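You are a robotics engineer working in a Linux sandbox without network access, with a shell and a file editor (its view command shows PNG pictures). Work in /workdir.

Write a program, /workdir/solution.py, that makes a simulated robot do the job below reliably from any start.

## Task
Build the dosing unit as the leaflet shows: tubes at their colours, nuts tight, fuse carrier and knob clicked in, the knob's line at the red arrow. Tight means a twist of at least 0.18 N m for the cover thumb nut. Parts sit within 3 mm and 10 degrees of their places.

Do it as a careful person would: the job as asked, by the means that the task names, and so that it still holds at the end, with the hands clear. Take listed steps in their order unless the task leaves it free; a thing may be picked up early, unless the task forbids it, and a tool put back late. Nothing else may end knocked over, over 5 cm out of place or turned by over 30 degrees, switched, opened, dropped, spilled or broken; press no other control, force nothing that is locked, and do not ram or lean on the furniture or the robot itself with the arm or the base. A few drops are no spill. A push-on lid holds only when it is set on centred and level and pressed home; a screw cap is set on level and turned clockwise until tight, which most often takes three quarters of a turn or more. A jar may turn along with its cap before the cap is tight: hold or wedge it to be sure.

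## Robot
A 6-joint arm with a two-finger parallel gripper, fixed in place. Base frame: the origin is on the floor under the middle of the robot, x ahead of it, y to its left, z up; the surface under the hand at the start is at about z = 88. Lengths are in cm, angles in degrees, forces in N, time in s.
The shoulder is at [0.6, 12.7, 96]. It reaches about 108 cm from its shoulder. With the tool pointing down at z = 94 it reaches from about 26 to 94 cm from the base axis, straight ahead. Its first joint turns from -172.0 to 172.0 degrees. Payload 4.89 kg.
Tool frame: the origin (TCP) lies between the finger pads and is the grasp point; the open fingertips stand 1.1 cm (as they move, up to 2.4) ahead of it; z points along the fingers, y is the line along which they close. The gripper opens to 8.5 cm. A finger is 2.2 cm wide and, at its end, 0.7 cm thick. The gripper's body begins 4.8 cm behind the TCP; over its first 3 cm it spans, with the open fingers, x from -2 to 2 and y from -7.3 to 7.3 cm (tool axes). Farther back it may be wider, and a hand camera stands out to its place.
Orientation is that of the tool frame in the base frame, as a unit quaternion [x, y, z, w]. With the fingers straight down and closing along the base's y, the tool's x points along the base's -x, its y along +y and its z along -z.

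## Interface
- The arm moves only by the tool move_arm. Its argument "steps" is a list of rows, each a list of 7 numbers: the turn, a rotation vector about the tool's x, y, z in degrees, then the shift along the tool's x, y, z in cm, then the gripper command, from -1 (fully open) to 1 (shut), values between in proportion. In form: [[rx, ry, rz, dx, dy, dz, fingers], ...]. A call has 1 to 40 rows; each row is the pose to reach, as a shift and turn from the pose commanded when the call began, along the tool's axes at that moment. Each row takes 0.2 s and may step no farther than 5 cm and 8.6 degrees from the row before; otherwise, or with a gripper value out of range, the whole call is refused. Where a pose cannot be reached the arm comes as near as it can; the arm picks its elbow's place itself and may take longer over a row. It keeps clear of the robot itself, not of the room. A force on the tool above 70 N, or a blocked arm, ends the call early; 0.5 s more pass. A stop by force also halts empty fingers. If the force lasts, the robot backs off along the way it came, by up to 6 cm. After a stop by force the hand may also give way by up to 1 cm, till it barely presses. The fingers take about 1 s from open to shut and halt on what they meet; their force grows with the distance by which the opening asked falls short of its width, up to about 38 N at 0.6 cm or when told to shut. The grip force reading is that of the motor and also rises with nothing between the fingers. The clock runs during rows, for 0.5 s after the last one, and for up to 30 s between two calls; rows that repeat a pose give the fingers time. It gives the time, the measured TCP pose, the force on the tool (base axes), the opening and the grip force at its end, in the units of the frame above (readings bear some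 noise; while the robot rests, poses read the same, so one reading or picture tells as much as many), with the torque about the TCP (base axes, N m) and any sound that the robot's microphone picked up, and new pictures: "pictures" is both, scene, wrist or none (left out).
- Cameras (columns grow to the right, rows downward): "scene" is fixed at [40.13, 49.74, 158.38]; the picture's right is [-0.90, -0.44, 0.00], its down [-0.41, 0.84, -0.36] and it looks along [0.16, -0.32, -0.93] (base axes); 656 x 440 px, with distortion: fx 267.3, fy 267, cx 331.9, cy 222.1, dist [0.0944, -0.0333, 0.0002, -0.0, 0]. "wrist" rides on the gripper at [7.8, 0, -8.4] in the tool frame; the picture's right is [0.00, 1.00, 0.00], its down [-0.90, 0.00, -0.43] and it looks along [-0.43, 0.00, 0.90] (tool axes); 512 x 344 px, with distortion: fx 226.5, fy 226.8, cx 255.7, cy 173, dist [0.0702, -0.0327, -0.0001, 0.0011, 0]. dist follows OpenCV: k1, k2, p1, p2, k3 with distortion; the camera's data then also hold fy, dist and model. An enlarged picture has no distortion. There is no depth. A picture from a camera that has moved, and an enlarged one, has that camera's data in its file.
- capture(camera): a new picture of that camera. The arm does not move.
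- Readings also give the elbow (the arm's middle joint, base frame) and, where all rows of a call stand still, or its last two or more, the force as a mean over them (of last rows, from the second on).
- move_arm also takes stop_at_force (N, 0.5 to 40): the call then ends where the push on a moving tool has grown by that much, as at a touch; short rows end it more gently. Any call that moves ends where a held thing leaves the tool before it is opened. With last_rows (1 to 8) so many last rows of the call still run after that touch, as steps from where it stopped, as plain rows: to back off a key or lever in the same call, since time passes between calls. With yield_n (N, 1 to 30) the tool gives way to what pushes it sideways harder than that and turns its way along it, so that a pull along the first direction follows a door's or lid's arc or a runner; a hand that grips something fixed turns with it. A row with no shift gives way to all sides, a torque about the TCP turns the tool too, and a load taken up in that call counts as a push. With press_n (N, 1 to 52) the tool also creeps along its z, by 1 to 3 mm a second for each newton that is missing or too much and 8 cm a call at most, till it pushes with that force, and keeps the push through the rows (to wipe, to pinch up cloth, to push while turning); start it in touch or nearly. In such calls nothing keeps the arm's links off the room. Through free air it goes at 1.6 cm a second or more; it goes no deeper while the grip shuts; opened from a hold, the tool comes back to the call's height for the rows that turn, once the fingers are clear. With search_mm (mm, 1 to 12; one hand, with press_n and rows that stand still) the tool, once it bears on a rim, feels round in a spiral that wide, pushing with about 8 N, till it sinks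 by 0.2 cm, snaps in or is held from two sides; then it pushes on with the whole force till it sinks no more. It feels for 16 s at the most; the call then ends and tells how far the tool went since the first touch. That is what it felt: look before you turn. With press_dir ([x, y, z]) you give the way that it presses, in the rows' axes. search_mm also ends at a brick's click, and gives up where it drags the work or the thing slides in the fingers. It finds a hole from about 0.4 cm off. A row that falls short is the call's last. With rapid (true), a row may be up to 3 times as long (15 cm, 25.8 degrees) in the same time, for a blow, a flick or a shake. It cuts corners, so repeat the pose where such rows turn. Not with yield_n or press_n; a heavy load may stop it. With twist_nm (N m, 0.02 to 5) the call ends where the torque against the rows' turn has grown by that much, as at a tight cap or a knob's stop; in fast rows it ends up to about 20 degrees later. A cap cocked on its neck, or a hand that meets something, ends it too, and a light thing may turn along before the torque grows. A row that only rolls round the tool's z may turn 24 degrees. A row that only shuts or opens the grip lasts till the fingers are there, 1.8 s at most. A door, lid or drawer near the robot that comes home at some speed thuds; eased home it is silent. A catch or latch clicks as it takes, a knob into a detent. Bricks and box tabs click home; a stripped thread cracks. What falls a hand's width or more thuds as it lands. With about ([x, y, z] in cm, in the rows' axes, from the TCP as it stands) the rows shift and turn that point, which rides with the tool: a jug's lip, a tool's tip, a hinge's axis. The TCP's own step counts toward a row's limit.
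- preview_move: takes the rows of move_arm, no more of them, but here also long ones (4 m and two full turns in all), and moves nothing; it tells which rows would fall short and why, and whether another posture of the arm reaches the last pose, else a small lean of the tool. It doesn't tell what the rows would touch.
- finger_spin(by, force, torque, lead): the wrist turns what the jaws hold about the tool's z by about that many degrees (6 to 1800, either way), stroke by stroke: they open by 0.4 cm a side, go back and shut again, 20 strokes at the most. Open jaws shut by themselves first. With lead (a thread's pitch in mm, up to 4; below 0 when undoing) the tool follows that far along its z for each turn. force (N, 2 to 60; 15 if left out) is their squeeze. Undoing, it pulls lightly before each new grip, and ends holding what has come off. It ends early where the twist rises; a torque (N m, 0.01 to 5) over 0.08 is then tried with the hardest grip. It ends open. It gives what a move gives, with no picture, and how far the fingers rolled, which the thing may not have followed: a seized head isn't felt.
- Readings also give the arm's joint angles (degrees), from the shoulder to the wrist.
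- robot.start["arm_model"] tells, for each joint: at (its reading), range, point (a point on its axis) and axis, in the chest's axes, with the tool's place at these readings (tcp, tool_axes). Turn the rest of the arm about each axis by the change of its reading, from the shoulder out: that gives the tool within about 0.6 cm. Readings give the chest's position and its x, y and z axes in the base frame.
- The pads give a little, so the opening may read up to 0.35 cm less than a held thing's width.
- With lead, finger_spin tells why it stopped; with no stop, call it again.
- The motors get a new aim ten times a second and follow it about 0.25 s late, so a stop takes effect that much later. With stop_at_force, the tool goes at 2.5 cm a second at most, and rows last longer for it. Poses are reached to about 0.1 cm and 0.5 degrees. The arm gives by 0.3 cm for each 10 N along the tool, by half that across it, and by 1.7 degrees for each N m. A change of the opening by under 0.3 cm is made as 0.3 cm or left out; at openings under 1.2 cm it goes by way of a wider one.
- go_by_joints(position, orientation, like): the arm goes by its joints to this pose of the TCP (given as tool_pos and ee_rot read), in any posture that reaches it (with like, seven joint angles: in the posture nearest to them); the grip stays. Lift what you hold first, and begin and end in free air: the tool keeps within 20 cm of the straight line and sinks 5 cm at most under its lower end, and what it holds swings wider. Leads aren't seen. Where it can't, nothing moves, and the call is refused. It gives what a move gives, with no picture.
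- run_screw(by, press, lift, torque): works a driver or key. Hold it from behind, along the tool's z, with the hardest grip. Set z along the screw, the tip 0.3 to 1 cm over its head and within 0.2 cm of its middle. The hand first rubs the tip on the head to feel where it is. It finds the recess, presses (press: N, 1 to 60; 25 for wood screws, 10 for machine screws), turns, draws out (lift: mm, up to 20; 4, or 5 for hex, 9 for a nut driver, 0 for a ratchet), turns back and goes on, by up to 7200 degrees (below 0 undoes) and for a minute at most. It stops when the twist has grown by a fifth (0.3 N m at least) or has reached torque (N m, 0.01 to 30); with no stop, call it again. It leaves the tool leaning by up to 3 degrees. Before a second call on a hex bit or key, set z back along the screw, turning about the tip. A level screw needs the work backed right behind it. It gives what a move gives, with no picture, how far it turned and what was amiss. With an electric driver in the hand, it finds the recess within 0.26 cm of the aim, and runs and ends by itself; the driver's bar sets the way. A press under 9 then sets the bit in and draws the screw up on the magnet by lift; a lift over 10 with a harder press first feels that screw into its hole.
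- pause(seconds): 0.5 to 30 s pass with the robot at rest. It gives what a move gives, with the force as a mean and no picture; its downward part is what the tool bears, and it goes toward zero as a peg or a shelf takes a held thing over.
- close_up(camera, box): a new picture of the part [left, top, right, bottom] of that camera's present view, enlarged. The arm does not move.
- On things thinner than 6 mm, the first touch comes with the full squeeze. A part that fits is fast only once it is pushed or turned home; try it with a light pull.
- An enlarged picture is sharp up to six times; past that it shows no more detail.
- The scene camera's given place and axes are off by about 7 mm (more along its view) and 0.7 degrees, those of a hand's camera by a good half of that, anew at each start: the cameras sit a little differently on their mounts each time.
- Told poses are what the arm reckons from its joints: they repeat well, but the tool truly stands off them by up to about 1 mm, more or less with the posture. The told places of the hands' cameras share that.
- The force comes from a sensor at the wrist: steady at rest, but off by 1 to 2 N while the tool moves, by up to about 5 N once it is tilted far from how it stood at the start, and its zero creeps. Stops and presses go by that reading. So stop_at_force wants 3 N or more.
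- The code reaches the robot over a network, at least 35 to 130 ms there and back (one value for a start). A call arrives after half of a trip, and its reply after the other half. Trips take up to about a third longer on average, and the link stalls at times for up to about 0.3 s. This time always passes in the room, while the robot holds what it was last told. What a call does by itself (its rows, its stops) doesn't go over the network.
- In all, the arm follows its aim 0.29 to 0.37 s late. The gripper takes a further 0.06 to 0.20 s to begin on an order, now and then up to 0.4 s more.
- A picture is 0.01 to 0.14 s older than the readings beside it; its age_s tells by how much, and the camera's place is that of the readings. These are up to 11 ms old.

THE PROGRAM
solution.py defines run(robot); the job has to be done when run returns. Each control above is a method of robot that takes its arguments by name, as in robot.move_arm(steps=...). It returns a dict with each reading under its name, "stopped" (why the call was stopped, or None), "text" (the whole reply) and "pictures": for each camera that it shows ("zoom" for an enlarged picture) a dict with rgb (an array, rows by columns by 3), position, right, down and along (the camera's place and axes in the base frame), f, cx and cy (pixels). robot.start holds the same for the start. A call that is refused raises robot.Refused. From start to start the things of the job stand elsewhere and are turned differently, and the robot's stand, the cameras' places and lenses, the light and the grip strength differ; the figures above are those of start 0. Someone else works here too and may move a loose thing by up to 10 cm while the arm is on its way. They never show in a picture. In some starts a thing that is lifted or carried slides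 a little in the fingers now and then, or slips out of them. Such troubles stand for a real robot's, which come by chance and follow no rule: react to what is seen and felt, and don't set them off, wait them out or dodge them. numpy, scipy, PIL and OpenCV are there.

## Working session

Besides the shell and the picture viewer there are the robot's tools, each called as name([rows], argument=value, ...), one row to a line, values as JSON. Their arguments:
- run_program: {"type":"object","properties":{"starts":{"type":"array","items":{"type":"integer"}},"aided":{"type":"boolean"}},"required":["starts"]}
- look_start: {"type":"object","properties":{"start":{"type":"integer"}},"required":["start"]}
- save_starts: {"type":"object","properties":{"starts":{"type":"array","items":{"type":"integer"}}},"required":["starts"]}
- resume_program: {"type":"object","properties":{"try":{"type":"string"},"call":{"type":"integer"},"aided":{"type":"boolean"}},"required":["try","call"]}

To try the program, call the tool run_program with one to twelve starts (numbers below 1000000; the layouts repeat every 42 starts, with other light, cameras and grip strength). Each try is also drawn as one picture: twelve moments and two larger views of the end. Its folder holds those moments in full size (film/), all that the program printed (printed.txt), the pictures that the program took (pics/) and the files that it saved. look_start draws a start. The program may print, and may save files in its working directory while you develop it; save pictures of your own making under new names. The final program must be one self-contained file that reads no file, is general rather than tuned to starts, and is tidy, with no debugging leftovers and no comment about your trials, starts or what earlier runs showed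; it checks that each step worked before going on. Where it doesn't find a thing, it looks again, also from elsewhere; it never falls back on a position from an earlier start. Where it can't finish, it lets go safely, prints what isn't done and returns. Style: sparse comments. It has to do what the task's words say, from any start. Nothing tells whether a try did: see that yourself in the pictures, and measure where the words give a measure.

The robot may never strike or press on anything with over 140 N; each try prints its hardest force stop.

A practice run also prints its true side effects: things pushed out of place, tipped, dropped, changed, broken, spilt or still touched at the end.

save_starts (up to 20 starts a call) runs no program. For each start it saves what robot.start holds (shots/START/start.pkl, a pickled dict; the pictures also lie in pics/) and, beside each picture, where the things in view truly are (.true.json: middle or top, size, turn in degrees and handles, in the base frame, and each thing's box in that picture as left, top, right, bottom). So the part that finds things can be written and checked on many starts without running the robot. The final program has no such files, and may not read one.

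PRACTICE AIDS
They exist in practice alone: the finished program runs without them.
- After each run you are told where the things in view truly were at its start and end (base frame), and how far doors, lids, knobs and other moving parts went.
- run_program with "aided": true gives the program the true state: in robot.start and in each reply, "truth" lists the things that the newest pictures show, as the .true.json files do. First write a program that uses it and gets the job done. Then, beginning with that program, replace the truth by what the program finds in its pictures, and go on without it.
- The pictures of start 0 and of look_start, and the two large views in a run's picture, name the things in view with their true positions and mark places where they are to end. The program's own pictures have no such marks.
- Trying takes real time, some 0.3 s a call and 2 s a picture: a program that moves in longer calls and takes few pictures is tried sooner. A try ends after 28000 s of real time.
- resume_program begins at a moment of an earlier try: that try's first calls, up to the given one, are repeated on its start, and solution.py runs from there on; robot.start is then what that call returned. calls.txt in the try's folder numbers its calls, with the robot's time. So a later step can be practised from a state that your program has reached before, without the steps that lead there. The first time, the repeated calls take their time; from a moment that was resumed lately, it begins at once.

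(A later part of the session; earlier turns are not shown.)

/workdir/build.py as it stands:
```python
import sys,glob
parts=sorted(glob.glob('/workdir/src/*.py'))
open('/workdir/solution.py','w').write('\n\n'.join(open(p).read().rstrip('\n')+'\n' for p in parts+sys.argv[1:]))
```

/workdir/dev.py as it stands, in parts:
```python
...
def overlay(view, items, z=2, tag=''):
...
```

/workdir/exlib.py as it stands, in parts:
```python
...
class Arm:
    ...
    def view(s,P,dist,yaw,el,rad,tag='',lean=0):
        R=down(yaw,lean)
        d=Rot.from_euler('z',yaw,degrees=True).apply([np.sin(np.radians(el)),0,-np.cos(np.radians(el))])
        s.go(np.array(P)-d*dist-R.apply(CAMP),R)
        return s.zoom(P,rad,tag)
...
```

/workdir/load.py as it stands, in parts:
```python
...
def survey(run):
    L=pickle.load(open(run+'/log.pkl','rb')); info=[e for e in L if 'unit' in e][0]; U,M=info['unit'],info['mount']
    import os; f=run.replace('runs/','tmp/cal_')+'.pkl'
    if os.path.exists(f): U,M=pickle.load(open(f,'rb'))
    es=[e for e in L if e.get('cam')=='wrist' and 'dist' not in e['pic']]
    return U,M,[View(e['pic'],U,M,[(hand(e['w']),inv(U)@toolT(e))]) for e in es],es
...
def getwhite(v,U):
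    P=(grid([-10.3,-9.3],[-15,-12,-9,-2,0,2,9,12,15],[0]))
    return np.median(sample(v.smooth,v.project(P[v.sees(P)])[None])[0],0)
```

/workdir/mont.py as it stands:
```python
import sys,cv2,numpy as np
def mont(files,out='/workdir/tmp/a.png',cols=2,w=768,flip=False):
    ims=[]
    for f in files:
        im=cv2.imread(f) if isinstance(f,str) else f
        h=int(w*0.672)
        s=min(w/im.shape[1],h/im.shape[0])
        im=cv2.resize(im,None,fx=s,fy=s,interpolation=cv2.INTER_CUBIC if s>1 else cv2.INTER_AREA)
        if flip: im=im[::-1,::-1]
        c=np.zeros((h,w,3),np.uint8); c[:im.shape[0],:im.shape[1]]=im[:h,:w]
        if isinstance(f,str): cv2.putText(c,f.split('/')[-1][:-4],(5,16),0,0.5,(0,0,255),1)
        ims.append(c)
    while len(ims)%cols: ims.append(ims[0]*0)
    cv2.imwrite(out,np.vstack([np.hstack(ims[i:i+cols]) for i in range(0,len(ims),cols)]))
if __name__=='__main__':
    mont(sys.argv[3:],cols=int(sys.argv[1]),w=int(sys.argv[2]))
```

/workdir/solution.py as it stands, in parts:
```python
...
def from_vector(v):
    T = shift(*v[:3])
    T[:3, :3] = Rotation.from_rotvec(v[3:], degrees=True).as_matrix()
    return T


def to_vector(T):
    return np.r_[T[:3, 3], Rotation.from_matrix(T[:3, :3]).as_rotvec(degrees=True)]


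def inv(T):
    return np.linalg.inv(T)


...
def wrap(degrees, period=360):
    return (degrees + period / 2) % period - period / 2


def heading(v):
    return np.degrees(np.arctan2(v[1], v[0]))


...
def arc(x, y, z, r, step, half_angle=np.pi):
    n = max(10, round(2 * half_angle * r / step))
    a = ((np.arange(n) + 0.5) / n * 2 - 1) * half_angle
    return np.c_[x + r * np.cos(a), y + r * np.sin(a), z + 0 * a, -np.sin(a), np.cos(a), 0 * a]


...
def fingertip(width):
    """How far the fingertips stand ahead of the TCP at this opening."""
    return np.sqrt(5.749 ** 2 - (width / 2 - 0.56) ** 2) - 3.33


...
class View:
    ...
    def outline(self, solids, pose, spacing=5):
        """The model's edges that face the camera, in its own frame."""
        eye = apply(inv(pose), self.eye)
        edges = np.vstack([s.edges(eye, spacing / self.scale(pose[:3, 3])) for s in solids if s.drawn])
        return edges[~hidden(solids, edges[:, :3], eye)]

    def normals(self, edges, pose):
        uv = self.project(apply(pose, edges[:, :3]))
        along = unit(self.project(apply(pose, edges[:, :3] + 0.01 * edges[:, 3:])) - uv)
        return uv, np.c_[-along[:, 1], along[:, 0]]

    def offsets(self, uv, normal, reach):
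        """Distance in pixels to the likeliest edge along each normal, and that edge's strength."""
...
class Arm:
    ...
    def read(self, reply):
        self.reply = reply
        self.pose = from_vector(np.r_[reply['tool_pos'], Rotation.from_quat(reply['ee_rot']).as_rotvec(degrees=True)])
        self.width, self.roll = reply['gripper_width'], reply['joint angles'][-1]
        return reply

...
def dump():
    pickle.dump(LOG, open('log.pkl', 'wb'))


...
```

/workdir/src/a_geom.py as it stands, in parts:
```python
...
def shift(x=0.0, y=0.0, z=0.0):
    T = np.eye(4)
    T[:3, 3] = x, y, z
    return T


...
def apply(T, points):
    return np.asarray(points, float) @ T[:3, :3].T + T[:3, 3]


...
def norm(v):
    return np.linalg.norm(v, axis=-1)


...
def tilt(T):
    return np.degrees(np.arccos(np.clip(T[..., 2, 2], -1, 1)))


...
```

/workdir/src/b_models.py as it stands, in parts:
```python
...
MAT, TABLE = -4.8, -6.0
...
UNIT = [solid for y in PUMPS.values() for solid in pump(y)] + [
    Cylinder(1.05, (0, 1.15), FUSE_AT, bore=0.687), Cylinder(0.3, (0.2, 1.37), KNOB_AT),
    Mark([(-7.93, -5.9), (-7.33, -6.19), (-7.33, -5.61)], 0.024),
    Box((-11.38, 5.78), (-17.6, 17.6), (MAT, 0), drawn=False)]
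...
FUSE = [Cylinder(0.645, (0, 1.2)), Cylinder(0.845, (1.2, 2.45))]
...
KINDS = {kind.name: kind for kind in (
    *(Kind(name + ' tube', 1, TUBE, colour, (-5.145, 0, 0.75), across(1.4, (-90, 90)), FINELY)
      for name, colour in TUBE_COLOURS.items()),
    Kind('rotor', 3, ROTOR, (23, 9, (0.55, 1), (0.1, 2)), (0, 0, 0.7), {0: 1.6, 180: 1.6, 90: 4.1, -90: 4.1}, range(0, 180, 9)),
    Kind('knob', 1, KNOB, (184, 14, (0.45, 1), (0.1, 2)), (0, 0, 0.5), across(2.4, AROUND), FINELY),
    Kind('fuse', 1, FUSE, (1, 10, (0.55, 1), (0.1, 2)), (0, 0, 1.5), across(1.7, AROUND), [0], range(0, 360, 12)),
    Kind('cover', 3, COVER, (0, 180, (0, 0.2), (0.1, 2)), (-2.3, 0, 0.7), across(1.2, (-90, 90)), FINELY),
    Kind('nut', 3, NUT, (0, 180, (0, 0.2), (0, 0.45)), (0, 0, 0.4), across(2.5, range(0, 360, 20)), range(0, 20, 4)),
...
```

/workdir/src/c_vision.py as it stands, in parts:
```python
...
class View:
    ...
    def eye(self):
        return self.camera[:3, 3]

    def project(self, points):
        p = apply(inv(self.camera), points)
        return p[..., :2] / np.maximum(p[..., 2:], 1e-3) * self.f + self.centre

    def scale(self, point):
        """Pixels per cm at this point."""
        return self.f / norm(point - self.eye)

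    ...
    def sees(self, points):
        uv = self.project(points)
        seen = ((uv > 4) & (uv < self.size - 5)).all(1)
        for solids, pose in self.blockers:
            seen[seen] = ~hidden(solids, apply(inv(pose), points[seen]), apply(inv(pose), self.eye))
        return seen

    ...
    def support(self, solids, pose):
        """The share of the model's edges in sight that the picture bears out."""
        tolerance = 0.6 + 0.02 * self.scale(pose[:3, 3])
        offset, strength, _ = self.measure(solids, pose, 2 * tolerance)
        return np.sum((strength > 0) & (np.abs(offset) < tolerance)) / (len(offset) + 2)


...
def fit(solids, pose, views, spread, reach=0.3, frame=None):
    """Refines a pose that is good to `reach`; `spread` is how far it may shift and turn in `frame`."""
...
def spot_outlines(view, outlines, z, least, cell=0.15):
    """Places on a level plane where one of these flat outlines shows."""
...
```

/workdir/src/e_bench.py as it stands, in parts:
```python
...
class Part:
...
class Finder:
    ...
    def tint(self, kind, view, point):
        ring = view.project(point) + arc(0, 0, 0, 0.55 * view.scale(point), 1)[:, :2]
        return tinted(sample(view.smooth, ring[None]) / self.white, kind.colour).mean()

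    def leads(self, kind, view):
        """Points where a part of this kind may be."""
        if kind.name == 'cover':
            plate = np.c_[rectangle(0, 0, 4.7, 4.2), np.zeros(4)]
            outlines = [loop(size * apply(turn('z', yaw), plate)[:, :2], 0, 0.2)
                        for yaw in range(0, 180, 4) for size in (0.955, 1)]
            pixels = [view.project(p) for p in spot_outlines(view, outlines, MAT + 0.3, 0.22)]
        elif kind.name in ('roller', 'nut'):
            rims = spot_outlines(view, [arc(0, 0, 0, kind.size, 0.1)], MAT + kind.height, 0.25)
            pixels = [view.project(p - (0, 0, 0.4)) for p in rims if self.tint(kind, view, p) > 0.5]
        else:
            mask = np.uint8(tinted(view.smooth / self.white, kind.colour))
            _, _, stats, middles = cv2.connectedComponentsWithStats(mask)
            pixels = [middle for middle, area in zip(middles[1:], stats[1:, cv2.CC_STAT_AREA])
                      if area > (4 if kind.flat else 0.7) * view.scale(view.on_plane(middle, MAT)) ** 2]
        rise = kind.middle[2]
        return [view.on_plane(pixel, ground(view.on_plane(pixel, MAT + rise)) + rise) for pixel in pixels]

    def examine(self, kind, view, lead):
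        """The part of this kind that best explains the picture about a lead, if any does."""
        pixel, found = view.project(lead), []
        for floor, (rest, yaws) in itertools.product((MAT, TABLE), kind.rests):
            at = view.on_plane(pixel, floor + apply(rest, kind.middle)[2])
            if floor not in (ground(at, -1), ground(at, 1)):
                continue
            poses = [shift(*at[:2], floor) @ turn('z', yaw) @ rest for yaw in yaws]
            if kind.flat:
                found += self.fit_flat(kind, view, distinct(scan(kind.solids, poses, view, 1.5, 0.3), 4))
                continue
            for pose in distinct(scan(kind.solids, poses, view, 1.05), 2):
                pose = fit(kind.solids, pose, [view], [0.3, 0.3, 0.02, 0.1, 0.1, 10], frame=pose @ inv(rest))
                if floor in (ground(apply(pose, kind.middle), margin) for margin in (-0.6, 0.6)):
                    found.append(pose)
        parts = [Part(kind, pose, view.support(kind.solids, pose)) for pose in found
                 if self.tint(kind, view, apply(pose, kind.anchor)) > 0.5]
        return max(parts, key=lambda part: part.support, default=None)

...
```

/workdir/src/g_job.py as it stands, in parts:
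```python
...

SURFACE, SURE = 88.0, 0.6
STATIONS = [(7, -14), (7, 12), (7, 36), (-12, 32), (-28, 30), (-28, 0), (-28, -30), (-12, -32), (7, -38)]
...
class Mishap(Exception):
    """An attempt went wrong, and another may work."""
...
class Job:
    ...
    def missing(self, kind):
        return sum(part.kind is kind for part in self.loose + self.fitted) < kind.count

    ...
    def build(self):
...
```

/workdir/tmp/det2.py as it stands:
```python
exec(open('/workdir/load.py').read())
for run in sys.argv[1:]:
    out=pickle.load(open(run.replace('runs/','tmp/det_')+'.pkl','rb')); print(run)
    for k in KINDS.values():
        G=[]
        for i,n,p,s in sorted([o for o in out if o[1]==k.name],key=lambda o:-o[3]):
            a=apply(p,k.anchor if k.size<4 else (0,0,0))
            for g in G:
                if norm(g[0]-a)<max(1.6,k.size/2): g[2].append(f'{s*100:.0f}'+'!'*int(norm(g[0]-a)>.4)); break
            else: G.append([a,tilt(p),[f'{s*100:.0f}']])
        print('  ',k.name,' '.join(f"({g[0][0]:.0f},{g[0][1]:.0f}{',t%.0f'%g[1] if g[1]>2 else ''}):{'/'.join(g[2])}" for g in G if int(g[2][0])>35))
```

```bash
cd /workdir && export OMP_NUM_THREADS=1 OPENBLAS_NUM_THREADS=1; python3 tmp/det2.py runs/011_start1 runs/012_start{19,46,52,54,76} | grep -E "runs|fuse|nut|cover|rotor" | cut -c1-200; cat > tmp/t.py <<'E'
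exec(open('/workdir/load.py').read())
_p=peaks
SC=[]
def peaks(s,l,sp):
    f=_p(s,l,sp); SC[:]=s[tuple(f.T)]; return f
for run in sorted(glob.glob('runs/01[12]_*'))[::2]:
    U,M,V,es=survey(run); F=Finder(getwhite(V[0],U))
    C=[Part(KINDS['cover'],o[2]).at for o in pickle.load(open(run.replace('runs/','tmp/det_')+'.pkl','rb')) if o[1]=='cover' and o[3]>.6]
    T=[[] for c in C];N=[]
    for v in V[-27::3]:
        v.blockers.append((UNIT,np.eye(4)))
        for l,s in zip(F.leads(KINDS['cover'],v),SC):
            if not(v.sees(l[None])[0] and l[0]<23 and abs(l[1])<58): continue
            d=norm(np.array(C)-l)
            (T[d.argmin()] if d.min()<2 else N).append(int(s*100))
    print(run,T,sorted(N)[::-1][:14])
E
python3 tmp/t.py
```

```text
runs/011_start1
   rotor (15,13):87 (15,5):66 (16,-13):63
   fuse (-4,-31,t90):59/51
   cover (-15,-40,t10):70 (2,-40):68/51! (17,-33):67 (22,-44):44 (4,45):37
   nut (4,-23):88 (9,-24):84 (16,-23):76
runs/012_start19
   rotor (15,3):72 (10,-12):72 (-0,23):60/60/57
   fuse (-2,-23):93
   cover (4,-33):91 (-16,-28,t7):68/51 (18,-34):66 (7,43):38
   nut (4,-23):86 (10,-23):82 (16,-25):73
runs/012_start46
   rotor (15,17):76 (14,-15):72 (14,1):71
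   fuse (-7,-29,t90):52/50/36
   cover (4,-33):89 (-14,-39,t11):66 (20,-34,t12):63/47/30! (-16,34):47 (14,-51,t4):46/36! (-16,-30):45 (6,-45):42 (-16,27,t5):41/21!/18! (16,33,t3):39/36!/27 (-4,-53):36/34!
   nut (5,-24):86 (10,-23):83 (16,-23):67
runs/012_start52
   rotor (11,-7):69/59 (12,-1):68 (1,22):66/60
   fuse (-7,-25,t90):67/34
   cover (4,-33):82 (-11,-35):69 (19,-32,t11):61 (3,17):44/15!
   nut (10,-23):75 (16,-23):75 (1,-24):58/51
runs/012_start54
   rotor (16,5):71 (11,4):69 (13,-7):67
   fuse (-3,-23):93
   cover (3,-34):90 (-12,-31):76 (19,-34):55/49! (16,34):51/37 (-8,33):45 (23,-45):36/29!
   nut (3,-24):84 (9,-23):82 (15,-23):56/50/44
runs/012_start76
   rotor (11,5):71 (16,18):63 (14,-2):60
   fuse (-4,-23,t90):72/58/7!
   cover (3,-34):89 (-7,-39):81/35! (16,-31):66 (1,-45):48 (-16,20,t6):44/33!/20! (16,34):39/32! (-16,29):38/36! (5,43):38 (18,44):38
   nut (4,-23):78 (10,-23):74 (16,-23):54/51/48
runs/011_start1 [[44, 49, 43], [38, 30], [26, 41]] [63, 61, 58, 54, 53, 52, 50, 49, 48, 42, 41, 39, 38, 37]
runs/011_start18 [[59, 64, 53], [39, 64, 60, 31], [45, 48]] [60, 59, 59, 57, 55, 53, 50, 45, 43, 39, 39, 38, 37, 37]
runs/012_start19 [[37, 55, 35], [26, 64, 57, 31], [45, 26, 35]] [60, 59, 59, 58, 55, 52, 49, 48, 46, 38, 38, 38, 36, 36]
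runs/012_start44 [[40, 56, 44], [36, 50, 50, 22], [42, 46]] [62, 60, 58, 58, 50, 49, 46, 45, 37, 37, 36, 35, 35, 34]
runs/012_start52 [[34, 39, 38], [69, 35, 36], [43, 45]] [62, 62, 58, 56, 52, 51, 49, 49, 46, 40, 39, 37, 37, 37]
runs/012_start65 [[43, 49, 44], [38, 62, 56, 30], [46, 33, 42]] [59, 59, 58, 57, 52, 51, 50, 47, 41, 38, 38, 38, 37, 37]
```

```bash
cd /workdir && export OMP_NUM_THREADS=1 OPENBLAS_NUM_THREADS=1; python3 - <<'E'
p='src/b_models.py'; s=open(p).read()
s=s.replace("COVER, (0, 180, (0, 0.2), (0.1, 2))","COVER, (190, 55, (0.035, 0.21), (0.3, 2))")
open(p,'w').write(s)
p='src/e_bench.py'; s=open(p).read()
s=s.replace('''        ring = view.project(point) + arc(0, 0, 0, 0.55 * view.scale(point), 1)[:, :2]
''','''        """How much of the picture about this point has the kind's colour."""
        radius = (2.6 if kind.name == 'cover' else 0.55) * view.scale(point)
        ring = np.clip(view.project(point) + arc(0, 0, 0, radius, 1)[:, :2], 0, view.size - 1)
''')
s=s.replace("for p in spot_outlines(view, outlines, MAT + 0.3, 0.22)]","for p in spot_outlines(view, outlines, MAT + 0.3, 0.25) if self.tint(kind, view, p) > 0.5]")
s=s.replace("self.tint(kind, view, apply(pose, kind.anchor)) > 0.5","self.tint(kind, view, apply(pose, kind.middle)) > 0.35")
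open(p,'w').write(s)
E
cat > tmp/t.py <<'E'
exec(open('/workdir/load.py').read())
ims=[]
for run in sorted(glob.glob('runs/01[12]_*')):
    U,M,V,es=survey(run); F=Finder(getwhite(V[0],U)); out=pickle.load(open(run.replace('runs/','tmp/det_')+'.pkl','rb'))
    C=[Part(KINDS['cover'],o[2]).at for o in out if o[1]=='cover' and o[3]>.54]
    T=[[] for c in C];N=[]; F.tint=lambda *a:1
    for v in V[-27::3]:
        v.blockers.append((UNIT,np.eye(4)))
        for l in F.leads(KINDS['cover'],v):
            if not(v.sees(l[None])[0] and l[0]<23 and abs(l[1])<58): continue
            d=norm(np.array(C)-l)
            (T[d.argmin()] if d.min()<2 else N if d.min()>6 else []).append(int(100*Finder.tint(F,KINDS['cover'],v,l)))
    print(run,T,sorted(N)[::-1][:8])
    for i,n,p,s in sorted([o for o in out if o[1]=='fuse' and tilt(o[2])>45],key=lambda o:-o[3])[:1]:
        v=V[-27+i]; q=p
        for _ in range(2): q=fit(FUSE,q,[v],[.02,.3,.3,10,10,.01],frame=q@shift(z=1.2))
        print('   fuse',round(s,2),tilt(q).round(1),v.support(FUSE,q).round(2))
        im=overlay(v,[(FUSE,q)],z=6); c=v.project(apply(q,(0,0,1.2)))*6; r=int(6*v.scale(p[:3,3])*2.2)
        ims.append(cv2.getRectSubPix(im,(3*r,2*r),tuple(map(float,c))))
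mont(ims,cols=4,w=400)
E
python3 tmp/t.py
```

```text
runs/011_start1 [[100, 100, 100], [100, 100], [100, 100]] [100, 72, 65, 63, 57, 51, 48, 43]
   fuse 0.59 89.1 0.59
runs/011_start11 [[100, 100, 100], [100, 100, 100, 100], [100, 100]] [100, 69, 65, 64, 62, 61, 57, 55]
runs/011_start18 [[100, 100, 100], [100, 100, 100, 100], [100, 100]] [100, 77, 75, 67, 66, 62, 56, 54]
   fuse 0.63 92.3 0.64
runs/011_start7 [[], [100, 100, 100, 100], [100, 100], [100, 100, 100], [26], []] [100, 84, 82, 76, 74, 73, 69, 67]
   fuse 0.65 90.2 0.65
runs/012_start19 [[100, 96, 100], [100, 100, 100, 100], [100, 100, 100]] [100, 76, 71, 67, 64, 62, 60, 54]
runs/012_start39 [[100, 100, 100], [100, 100, 100, 100], [], [100, 87, 100]] [76, 69, 68, 59, 57, 57, 56, 56]
   fuse 0.26 78.7 0.39
runs/012_start44 [[100, 100, 100], [100, 100, 100], [100, 100]] [100, 75, 57, 50, 48, 47, 42, 41]
   fuse 0.64 91.3 0.55
runs/012_start46 [[100, 100, 100, 100], [100, 100], [100, 100]] [100, 67, 62, 62, 60, 51, 50, 48]
   fuse 0.52 90.3 0.55
runs/012_start52 [[100, 100, 100], [100, 100, 100], [100, 100]] [100, 80, 73, 64, 64, 64, 62, 55]
   fuse 0.67 92.2 0.69
runs/012_start54 [[100, 100, 100, 100], [98, 100], [100, 98]] [96, 90, 90, 89, 86, 85, 83, 80]
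runs/012_start65 [[100, 96, 100], [100, 100, 100, 100], [100, 100, 100]] [100, 74, 65, 62, 60, 57, 55, 55]
   fuse 0.61 88.0 0.64
runs/012_start76 [[100, 100, 100], [100, 100, 100, 100], [100, 100]] [100, 90, 90, 85, 80, 79, 78, 78]
   fuse 0.72 89.7 0.71
```

View /workdir/tmp/a.png

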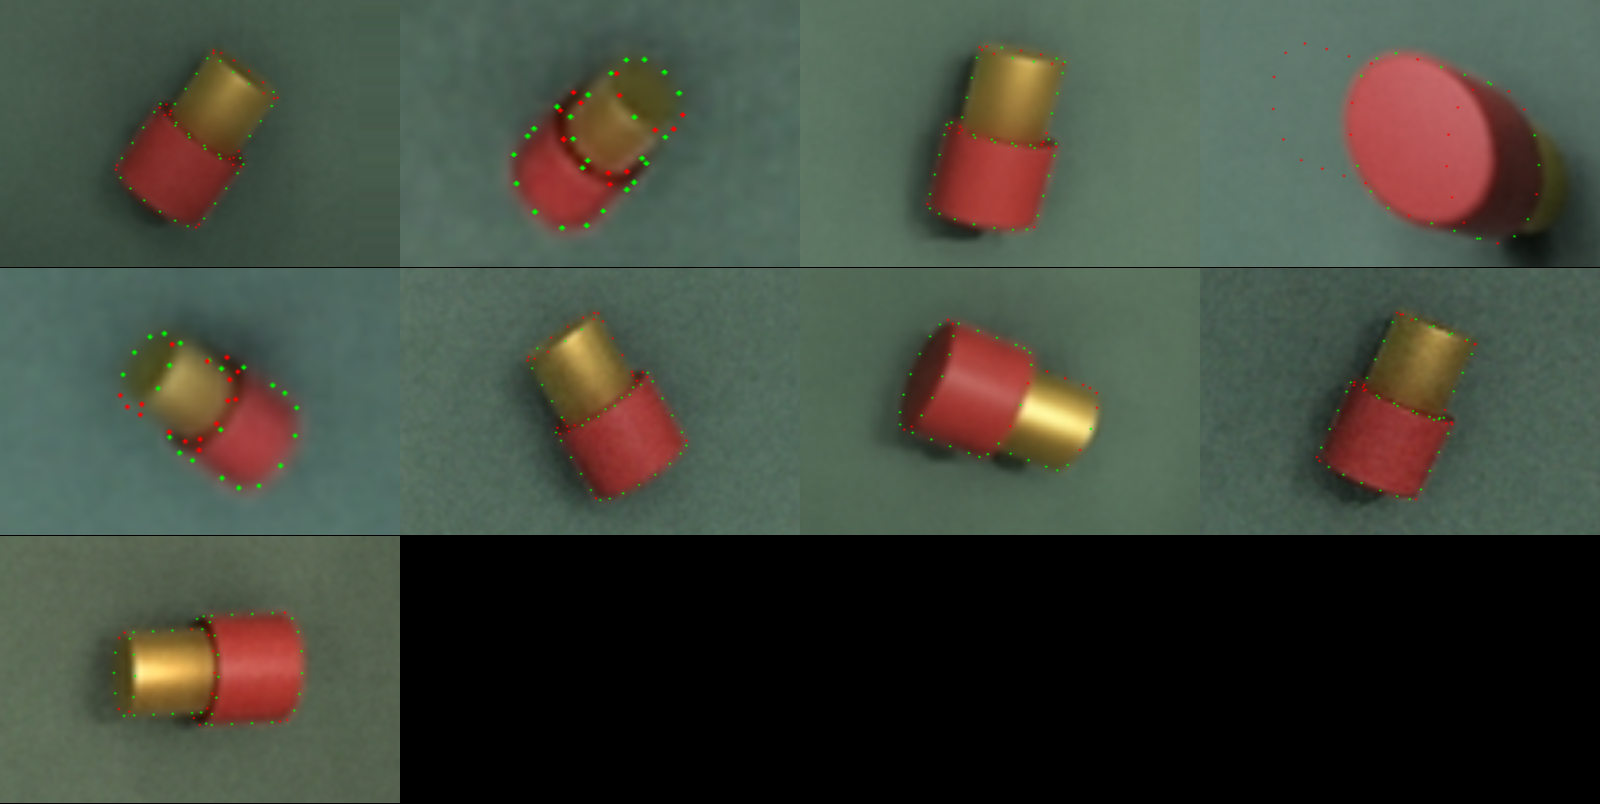

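```bash
cd /workdir && df -h . | tail -1; du -sh runs; ls runs/012_start19/pics | head -8; ls runs/012_start19/pics | wc -l; head -8 runs/012_start19/calls.txt | cut -c1-150
sed -i 's/0.3, 0.25) if self.tint(kind, view, p) > 0.5\]/0.3, 0.25) if self.tint(kind, view, p) > 0.8]/' src/e_bench.py
sed -i 's/^SURFACE, SURE = 88.0, 0.6/SURFACE, SURE = 88.0, 0.55/' src/g_job.py
cat > dev.py <<'E'
# ---- dev helpers (not part of the final program)
import pickle, time
np.set_printoptions(suppress=True, linewidth=170, precision=2)
def overlay(view, items, z=2, tag=''):
    im = cv2.resize(view.rgb[:, :, ::-1], None, fx=z, fy=z, interpolation=cv2.INTER_CUBIC)
    for solids, pose in items:
        e = view.outline(solids, pose); e = e[view.sees(apply(pose, e[:, :3]))]
        if not len(e): continue
        tol = 0.6 + 0.02 * view.scale(pose[:3, 3])
        uv, n = view.normals(e, pose); d, s = view.offsets(uv, n, 2 * tol)
        for p, h in zip(uv, (s > 0) & (abs(d) < tol)):
            cv2.circle(im, tuple((((p + .5) * z - .5) * 16).round().astype(int)), 20, (0, 255, 0) if h else (0, 0, 255), -1, cv2.LINE_AA, 4)
    cv2.putText(im, tag, (4, im.shape[0] - 12), 0, 1.3, (255, 0, 255), 3)
    return im
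E
cat > hooks.py <<'E'
import os, traceback
cv2.setNumThreads(1)
SKIP_TURN = True
N = [0]; EVENTS = []; T0 = time.time()
LOGF = open('log.txt', 'w', buffering=1)
def log(*a): print(*a, file=LOGF)
def keep(**k):
    with open('views.pkl', 'ab') as f: pickle.dump(dict(n=N[0], **k), f)
class Spy:
    def __init__(s, robot):
        s.r = robot; s.start = robot.start; s.Refused = robot.Refused
    def __getattr__(s, name):
        def call(**kw):
            t0 = time.time(); r = getattr(s.r, name)(**kw); N[0] += 1
            if name not in ('close_up', 'capture'):
                known = ('chest', 'elbow', 'joint', 'ee_rot', 'mean force', 'time_s', 'tool_pos', 'ft_force', 'wrist_torque', 'gripper_width', 'grasp_force')
                extra = ' | '.join(l.split('; the commanded')[0] for l in r['text'].split('\n') if not l.startswith(known))
                T = inv(JOB.arm.origin) @ from_vector(np.r_[r['tool_pos'], Rotation.from_quat(r['ee_rot']).as_rotvec(degrees=True)])
                log(f"  #{N[0]} ({time.time()-t0:.0f}s) t{r['time_s']:.0f}", *(f'{k[:6]}={len(v) if k == "steps" else v}' for k, v in kw.items()), T[:3, 3], f"y{wrap(heading(T[:,1])-90):.0f} l{180-tilt(T):.0f} j{r['joint angles'][-1]:.0f} F{r['ft_force']} M{r['wrist_torque'][2]} w{r['gripper_width']} g{r['grasp_force']}", extra)
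            return r
        return call
def snap(view, items, tag, **k):
    cv2.imwrite(f'o{N[0]:04d}_{tag.split()[0]}.jpg', overlay(view, items, tag=f'{N[0]} {tag}'), [1, 80])
    keep(tag=tag, png=cv2.imencode('.png', view.rgb)[1], camera=view.camera, f=view.f, centre=view.centre, tool=JOB.arm.pose, w=JOB.arm.width, fitted=[(p.kind.name, p.pose) for p in JOB.fitted], white=JOB.finder.white, **k)
def hook(cls):
    def deco(f):
        old = getattr(cls, f.__name__)
        setattr(cls, f.__name__, lambda self, *a, **k: f(self, lambda *b, **c: old(self, *b, **c), *a, **k))
    return deco
def pv(T): return f'{T[:3,3]} yaw{heading(T[:,0]) if tilt(T)<60 else heading(-T[:,2]):.1f} tilt{tilt(T):.1f}'
@hook(Finder)
def examine(self, old, kind, view, lead):
    p = old(kind, view, lead); log('examine', N[0], kind.name, lead, p and (pv(p.pose), round(float(p.support), 2)))
    snap(view, [p.model] if p else [], f'ex_{kind.name} {p.support if p else 0:.2f}', kind=kind.name, lead=lead, pose=p and p.pose); return p
@hook(Job)
def look(self, old, *a):
    self.view = old(*a); return self.view
@hook(Job)
def glance(self, old, *a):
    log('glance', N[0] + 1, [k.name for k in KINDS.values() if self.missing(k)]); return old(*a)
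@hook(Job)
def choose(self, old, *a):
    p = old(*a); T = p.part.pose @ p.grip
    log('plan', f'{p.cost-p.width:.1f}', p.part.at, f'yaw{wrap(heading(T[:,1])-90):.0f} lean{180-tilt(T):.0f} tip', apply(p.grip, (0, 0, fingertip(p.width))), '->', pv(p.goal)); return p
@hook(Job)
def measure_hold(self, old):
    h = self.held; v = old(); k = h.kind
    d = np.r_[apply(self.held.pose, k.anchor) - apply(h.pose, k.anchor), to_vector(self.held.pose @ inv(h.pose))[3:]]
    log('hold', N[0], k.name, d, round(self.held.support, 2))
    if norm(d[:3]) > .25 or abs(d[4]) > 4: EVENTS.append(f'{N[0]}:{k.name} slid {norm(d[:3]):.1f}/{d[4]:.0f}')
    b = v.blockers; v.blockers = b[:-1]
    snap(v, [(k.solids, self.arm.pose @ self.held.pose)], f'hold_{k.name} {self.held.support:.2f}', kind=k.name, before=h.pose, after=self.held.pose); v.blockers = b
    return v
@hook(Job)
def unit_error(self, old, view, place):
    e = old(view, place); log('unit', to_vector(inv(place) @ e @ place)[:3], round(view.support(UNIT, e), 2)); return e
@hook(Job)
def lower(self, old, *a, **k):
    r = old(*a, **k); log('lowered', round(r, 2)); return r
@hook(Job)
def seated(self, old, kind, seat):
    try: return old(kind, seat)
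    finally:
        v = self.view; s, p = v.blockers.pop(); su = v.support(s, p)
        log('seated', N[0], kind.name, to_vector(inv(seat) @ p), round(su, 2)); snap(v, [(s, p)], f'seat_{kind.name} {su:.2f}', kind=kind.name, seat=seat, pose=p)
@hook(Job)
def tighten(self, old, seat):
    if SKIP_TURN:
        seat[2, 3] += .55; return True
    return old(seat)
@hook(Job)
def install(self, old, name, seat):
    log('=====', name, seat[:3, 3], 'call', N[0], f'real {time.time()-T0:.0f} cpu {time.process_time():.0f}')
    keep(tag='state', name=name, origin=self.arm.origin, mount=self.arm.mount, white=self.finder.white, loose=[(p.kind.name, p.pose) for p in self.loose], fitted=[(p.kind.name, p.pose) for p in self.fitted])
    self.doing = name; return old(name, seat)
def _mishap(self, text):
    Exception.__init__(self, text); log('MISHAP', N[0], text); EVENTS.append(f'{N[0]}:{getattr(JOB, "doing", "")}: {text}')
Mishap.__init__ = _mishap
def run(robot):
    global JOB
    JOB = Job(Spy(robot)); end = 'DONE'
    try: JOB.build()
    except Exception as e:
        log(traceback.format_exc()); end = repr(e)
    log('END', end, len(JOB.fitted), EVENTS, f'real {time.time()-T0:.0f} cpu {time.process_time():.0f}')
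    print(' ' * 3000, end, len(JOB.fitted), len(EVENTS))
E
python3 build.py dev.py hooks.py; python3 -c "import ast;ast.parse(open('solution.py').read())"
```

```text
/dev/vda        252G  2.1G   80G   3% /
526M	runs
000_scene.json
000_scene.png
000_wrist.json
000_wrist.png
001_wrist.json
001_wrist.png
002_zoom.json
002_zoom.png
80
1 0.1 s capture
2 0.2 s close_up
3 3.1 s move_arm
4 3.1 s close_up
5 8.0 s move_arm
6 8.1 s close_up
7 8.1 s close_up
8 11.3 s move_arm
```

run_program(starts=[18,39])

```text
start 18: the program ran to its end; ended at 287 s after 168 calls; force stops 0; side effects: none; picture: runs/013_start18/film.png
truly, at the start (base frame, cm): pump rotor middle [56.4, -54.4, 90.2], turned 11.0 degrees; pump roller middle [47.7, -28.6, 88.8], turned 51.0 degrees; pump roller middle [65.1, -40.4, 90.0], turned -59.0 degrees; detergent tube cartridge middle [77.1, -40.2, 90.0], turned 135.0 degrees; pump cover middle [7.6, -71.4, 89.9], turned 129.0 degrees; pump rotor middle [60.8, -59.7, 90.2], turned 83.0 degrees; pump roller middle [59.6, -38.7, 90.0], turned -135.0 degrees; pump roller middle [59.7, -49.2, 90.0], turned 130.0 degrees; softener tube cartridge middle [61.6, -24.7, 90.0], turned 135.0 degrees; pump cover middle [22.1, -79.8, 90.0], turned -45.0 degrees; pump rotor middle [47.6, -62.9, 90.2], turned -63.0 degrees; pump roller middle [62.6, -46.6, 90.0], turned 117.0 degrees; pump roller middle [65.8, -51.8, 90.0], turned -18.0 degrees; bleach tube cartridge middle [69.4, -32.5, 90.0], turned 135.0 degrees; pump cover middle [29.3, -87.0, 90.0], turned -45.0 degrees; cover thumb nut middle [29.5, -73.0, 89.9], turned -135.0 degrees
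truly, at the end (base frame, cm): pump rotor middle [42.8, -54.1, 95.1], turned 45.0 degrees; pump roller middle [47.7, -28.6, 88.8], turned 51.0 degrees; pump roller middle [44.0, -55.4, 95.3], turned 135.0 degrees; detergent tube cartridge middle [77.1, -40.2, 90.0], turned 135.0 degrees; pump cover middle [7.6, -71.4, 89.9], turned 129.0 degrees; pump roller middle [35.6, -63.7, 95.3], turned -50.0 degrees; softener tube cartridge middle [61.6, -24.7, 90.0], turned 135.0 degrees; pump cover middle [22.1, -79.8, 90.0], turned -45.0 degrees; pump rotor middle [34.4, -62.4, 95.1], turned -136.0 degrees; pump roller middle [41.5, -52.8, 95.3], turned 69.0 degrees; bleach tube cartridge middle [69.4, -32.5, 90.0], turned 135.0 degrees; pump cover middle [29.3, -87.0, 90.0], turned -45.0 degrees; cover thumb nut middle [29.5, -73.0, 89.9], turned -135.0 degrees; cover thumb nut middle [33.6, -77.1, 89.9], turned -135.0 degrees; cover thumb nut middle [37.7, -81.2, 89.9], turned -135.0 degrees; fuse carrier middle [15.0, -75.5, 90.0], turned -167.0 degrees
                                                                                                                                                                                                                                                                                                                                                                                                                                                                                                                                                                                                                                                                                                                                                                                                                                                                                                                                                                                                                                                                                                                                                                                                                                                                                                                                                                                 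                                                                                                                                                                                                                                                                                                                                                                                                                                                                                                                                                                                                                                                                                                                                                                                                                                                                                                                                                                                                                                                                                                                                                                          Stuck('there is no room to take it') 8 0

start 39: the program ran to its end; ended at 32 s after 21 calls; force stops 0; side effects: none; picture: runs/013_start39/film.png
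truly, at the start (base frame, cm): pump rotor middle [89.8, 13.7, 90.2], turned 79.0 degrees; pump roller middle [70.5, 13.0, 90.0], turned -142.0 degrees; pump roller middle [95.3, 15.5, 90.0], turned 84.0 degrees; detergent tube cartridge middle [93.0, 26.1, 90.0], turned -180.0 degrees; pump cover middle [64.0, -38.2, 89.7], turned 40.0 degrees; pump rotor middle [88.6, 8.2, 90.2], turned 142.0 degrees; pump roller middle [82.7, 16.6, 90.0], turned 147.0 degrees; softener tube cartridge middle [61.9, 19.4, 89.3], turned 9.0 degrees; pump cover middle [78.1, -43.1, 90.0], turned 114.0 degrees; pump rotor middle [87.9, -24.9, 90.2], turned -174.0 degrees; pump roller middle [91.4, -0.6, 90.0], turned -127.0 degrees; pump roller middle [87.0, 18.4, 90.0], turned -171.0 degrees; bleach tube cartridge middle [82.0, 26.1, 90.0], turned -180.0 degrees; pump cover middle [92.3, -40.8, 90.0], turned 0.0 degrees; cover thumb nut middle [82.5, -30.8, 89.9], turned -90.0 degrees; cover thumb nut middle [88.3, -30.8, 89.9], turned -90.0 degrees
truly, at the end (base frame, cm): pump rotor middle [89.8, 13.7, 90.2], turned 79.0 degrees; pump roller middle [70.5, 13.0, 90.0], turned -142.0 degrees; pump roller middle [95.3, 15.5, 90.0], turned 84.0 degrees; detergent tube cartridge middle [93.0, 26.1, 90.0], turned -180.0 degrees; pump cover middle [64.0, -38.2, 89.7], turned 40.0 degrees; pump rotor middle [88.6, 8.2, 90.2], turned 142.0 degrees; pump roller middle [82.7, 16.6, 90.0], turned 147.0 degrees; pump roller middle [87.0, -4.6, 90.0], turned -173.0 degrees; softener tube cartridge middle [61.9, 19.4, 89.3], turned 9.0 degrees; pump cover middle [78.1, -43.1, 90.0], turned 114.0 degrees; pump rotor middle [87.9, -24.9, 90.2], turned -174.0 degrees; pump roller middle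 [91.4, -0.6, 90.0], turned -127.0 degrees; pump roller middle [87.0, 18.4, 90.0], turned -171.0 degrees; bleach tube cartridge middle [82.0, 26.1, 90.0], turned -180.0 degrees; pump cover middle [92.3, -40.8, 90.0], turned 0.0 degrees; cover thumb nut middle [82.5, -30.8, 89.9], turned -90.0 degrees
                                                                                                                                                                                                                                                                                                                                                                                                                                                                                                                                                                                                                                                                                                                                                                                                                                                                                                                                                                                                                                                                                                                                                                                                                                                                                                                                                                                                                                                                                                                                                                                                                                                                                                                                                                                                                                                                                                                                                                                                                                                                                                                                                                                  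                                                                                                                                                                                                                                                                                                                                                                            Stuck('the unit is not in sight') 0 0
```

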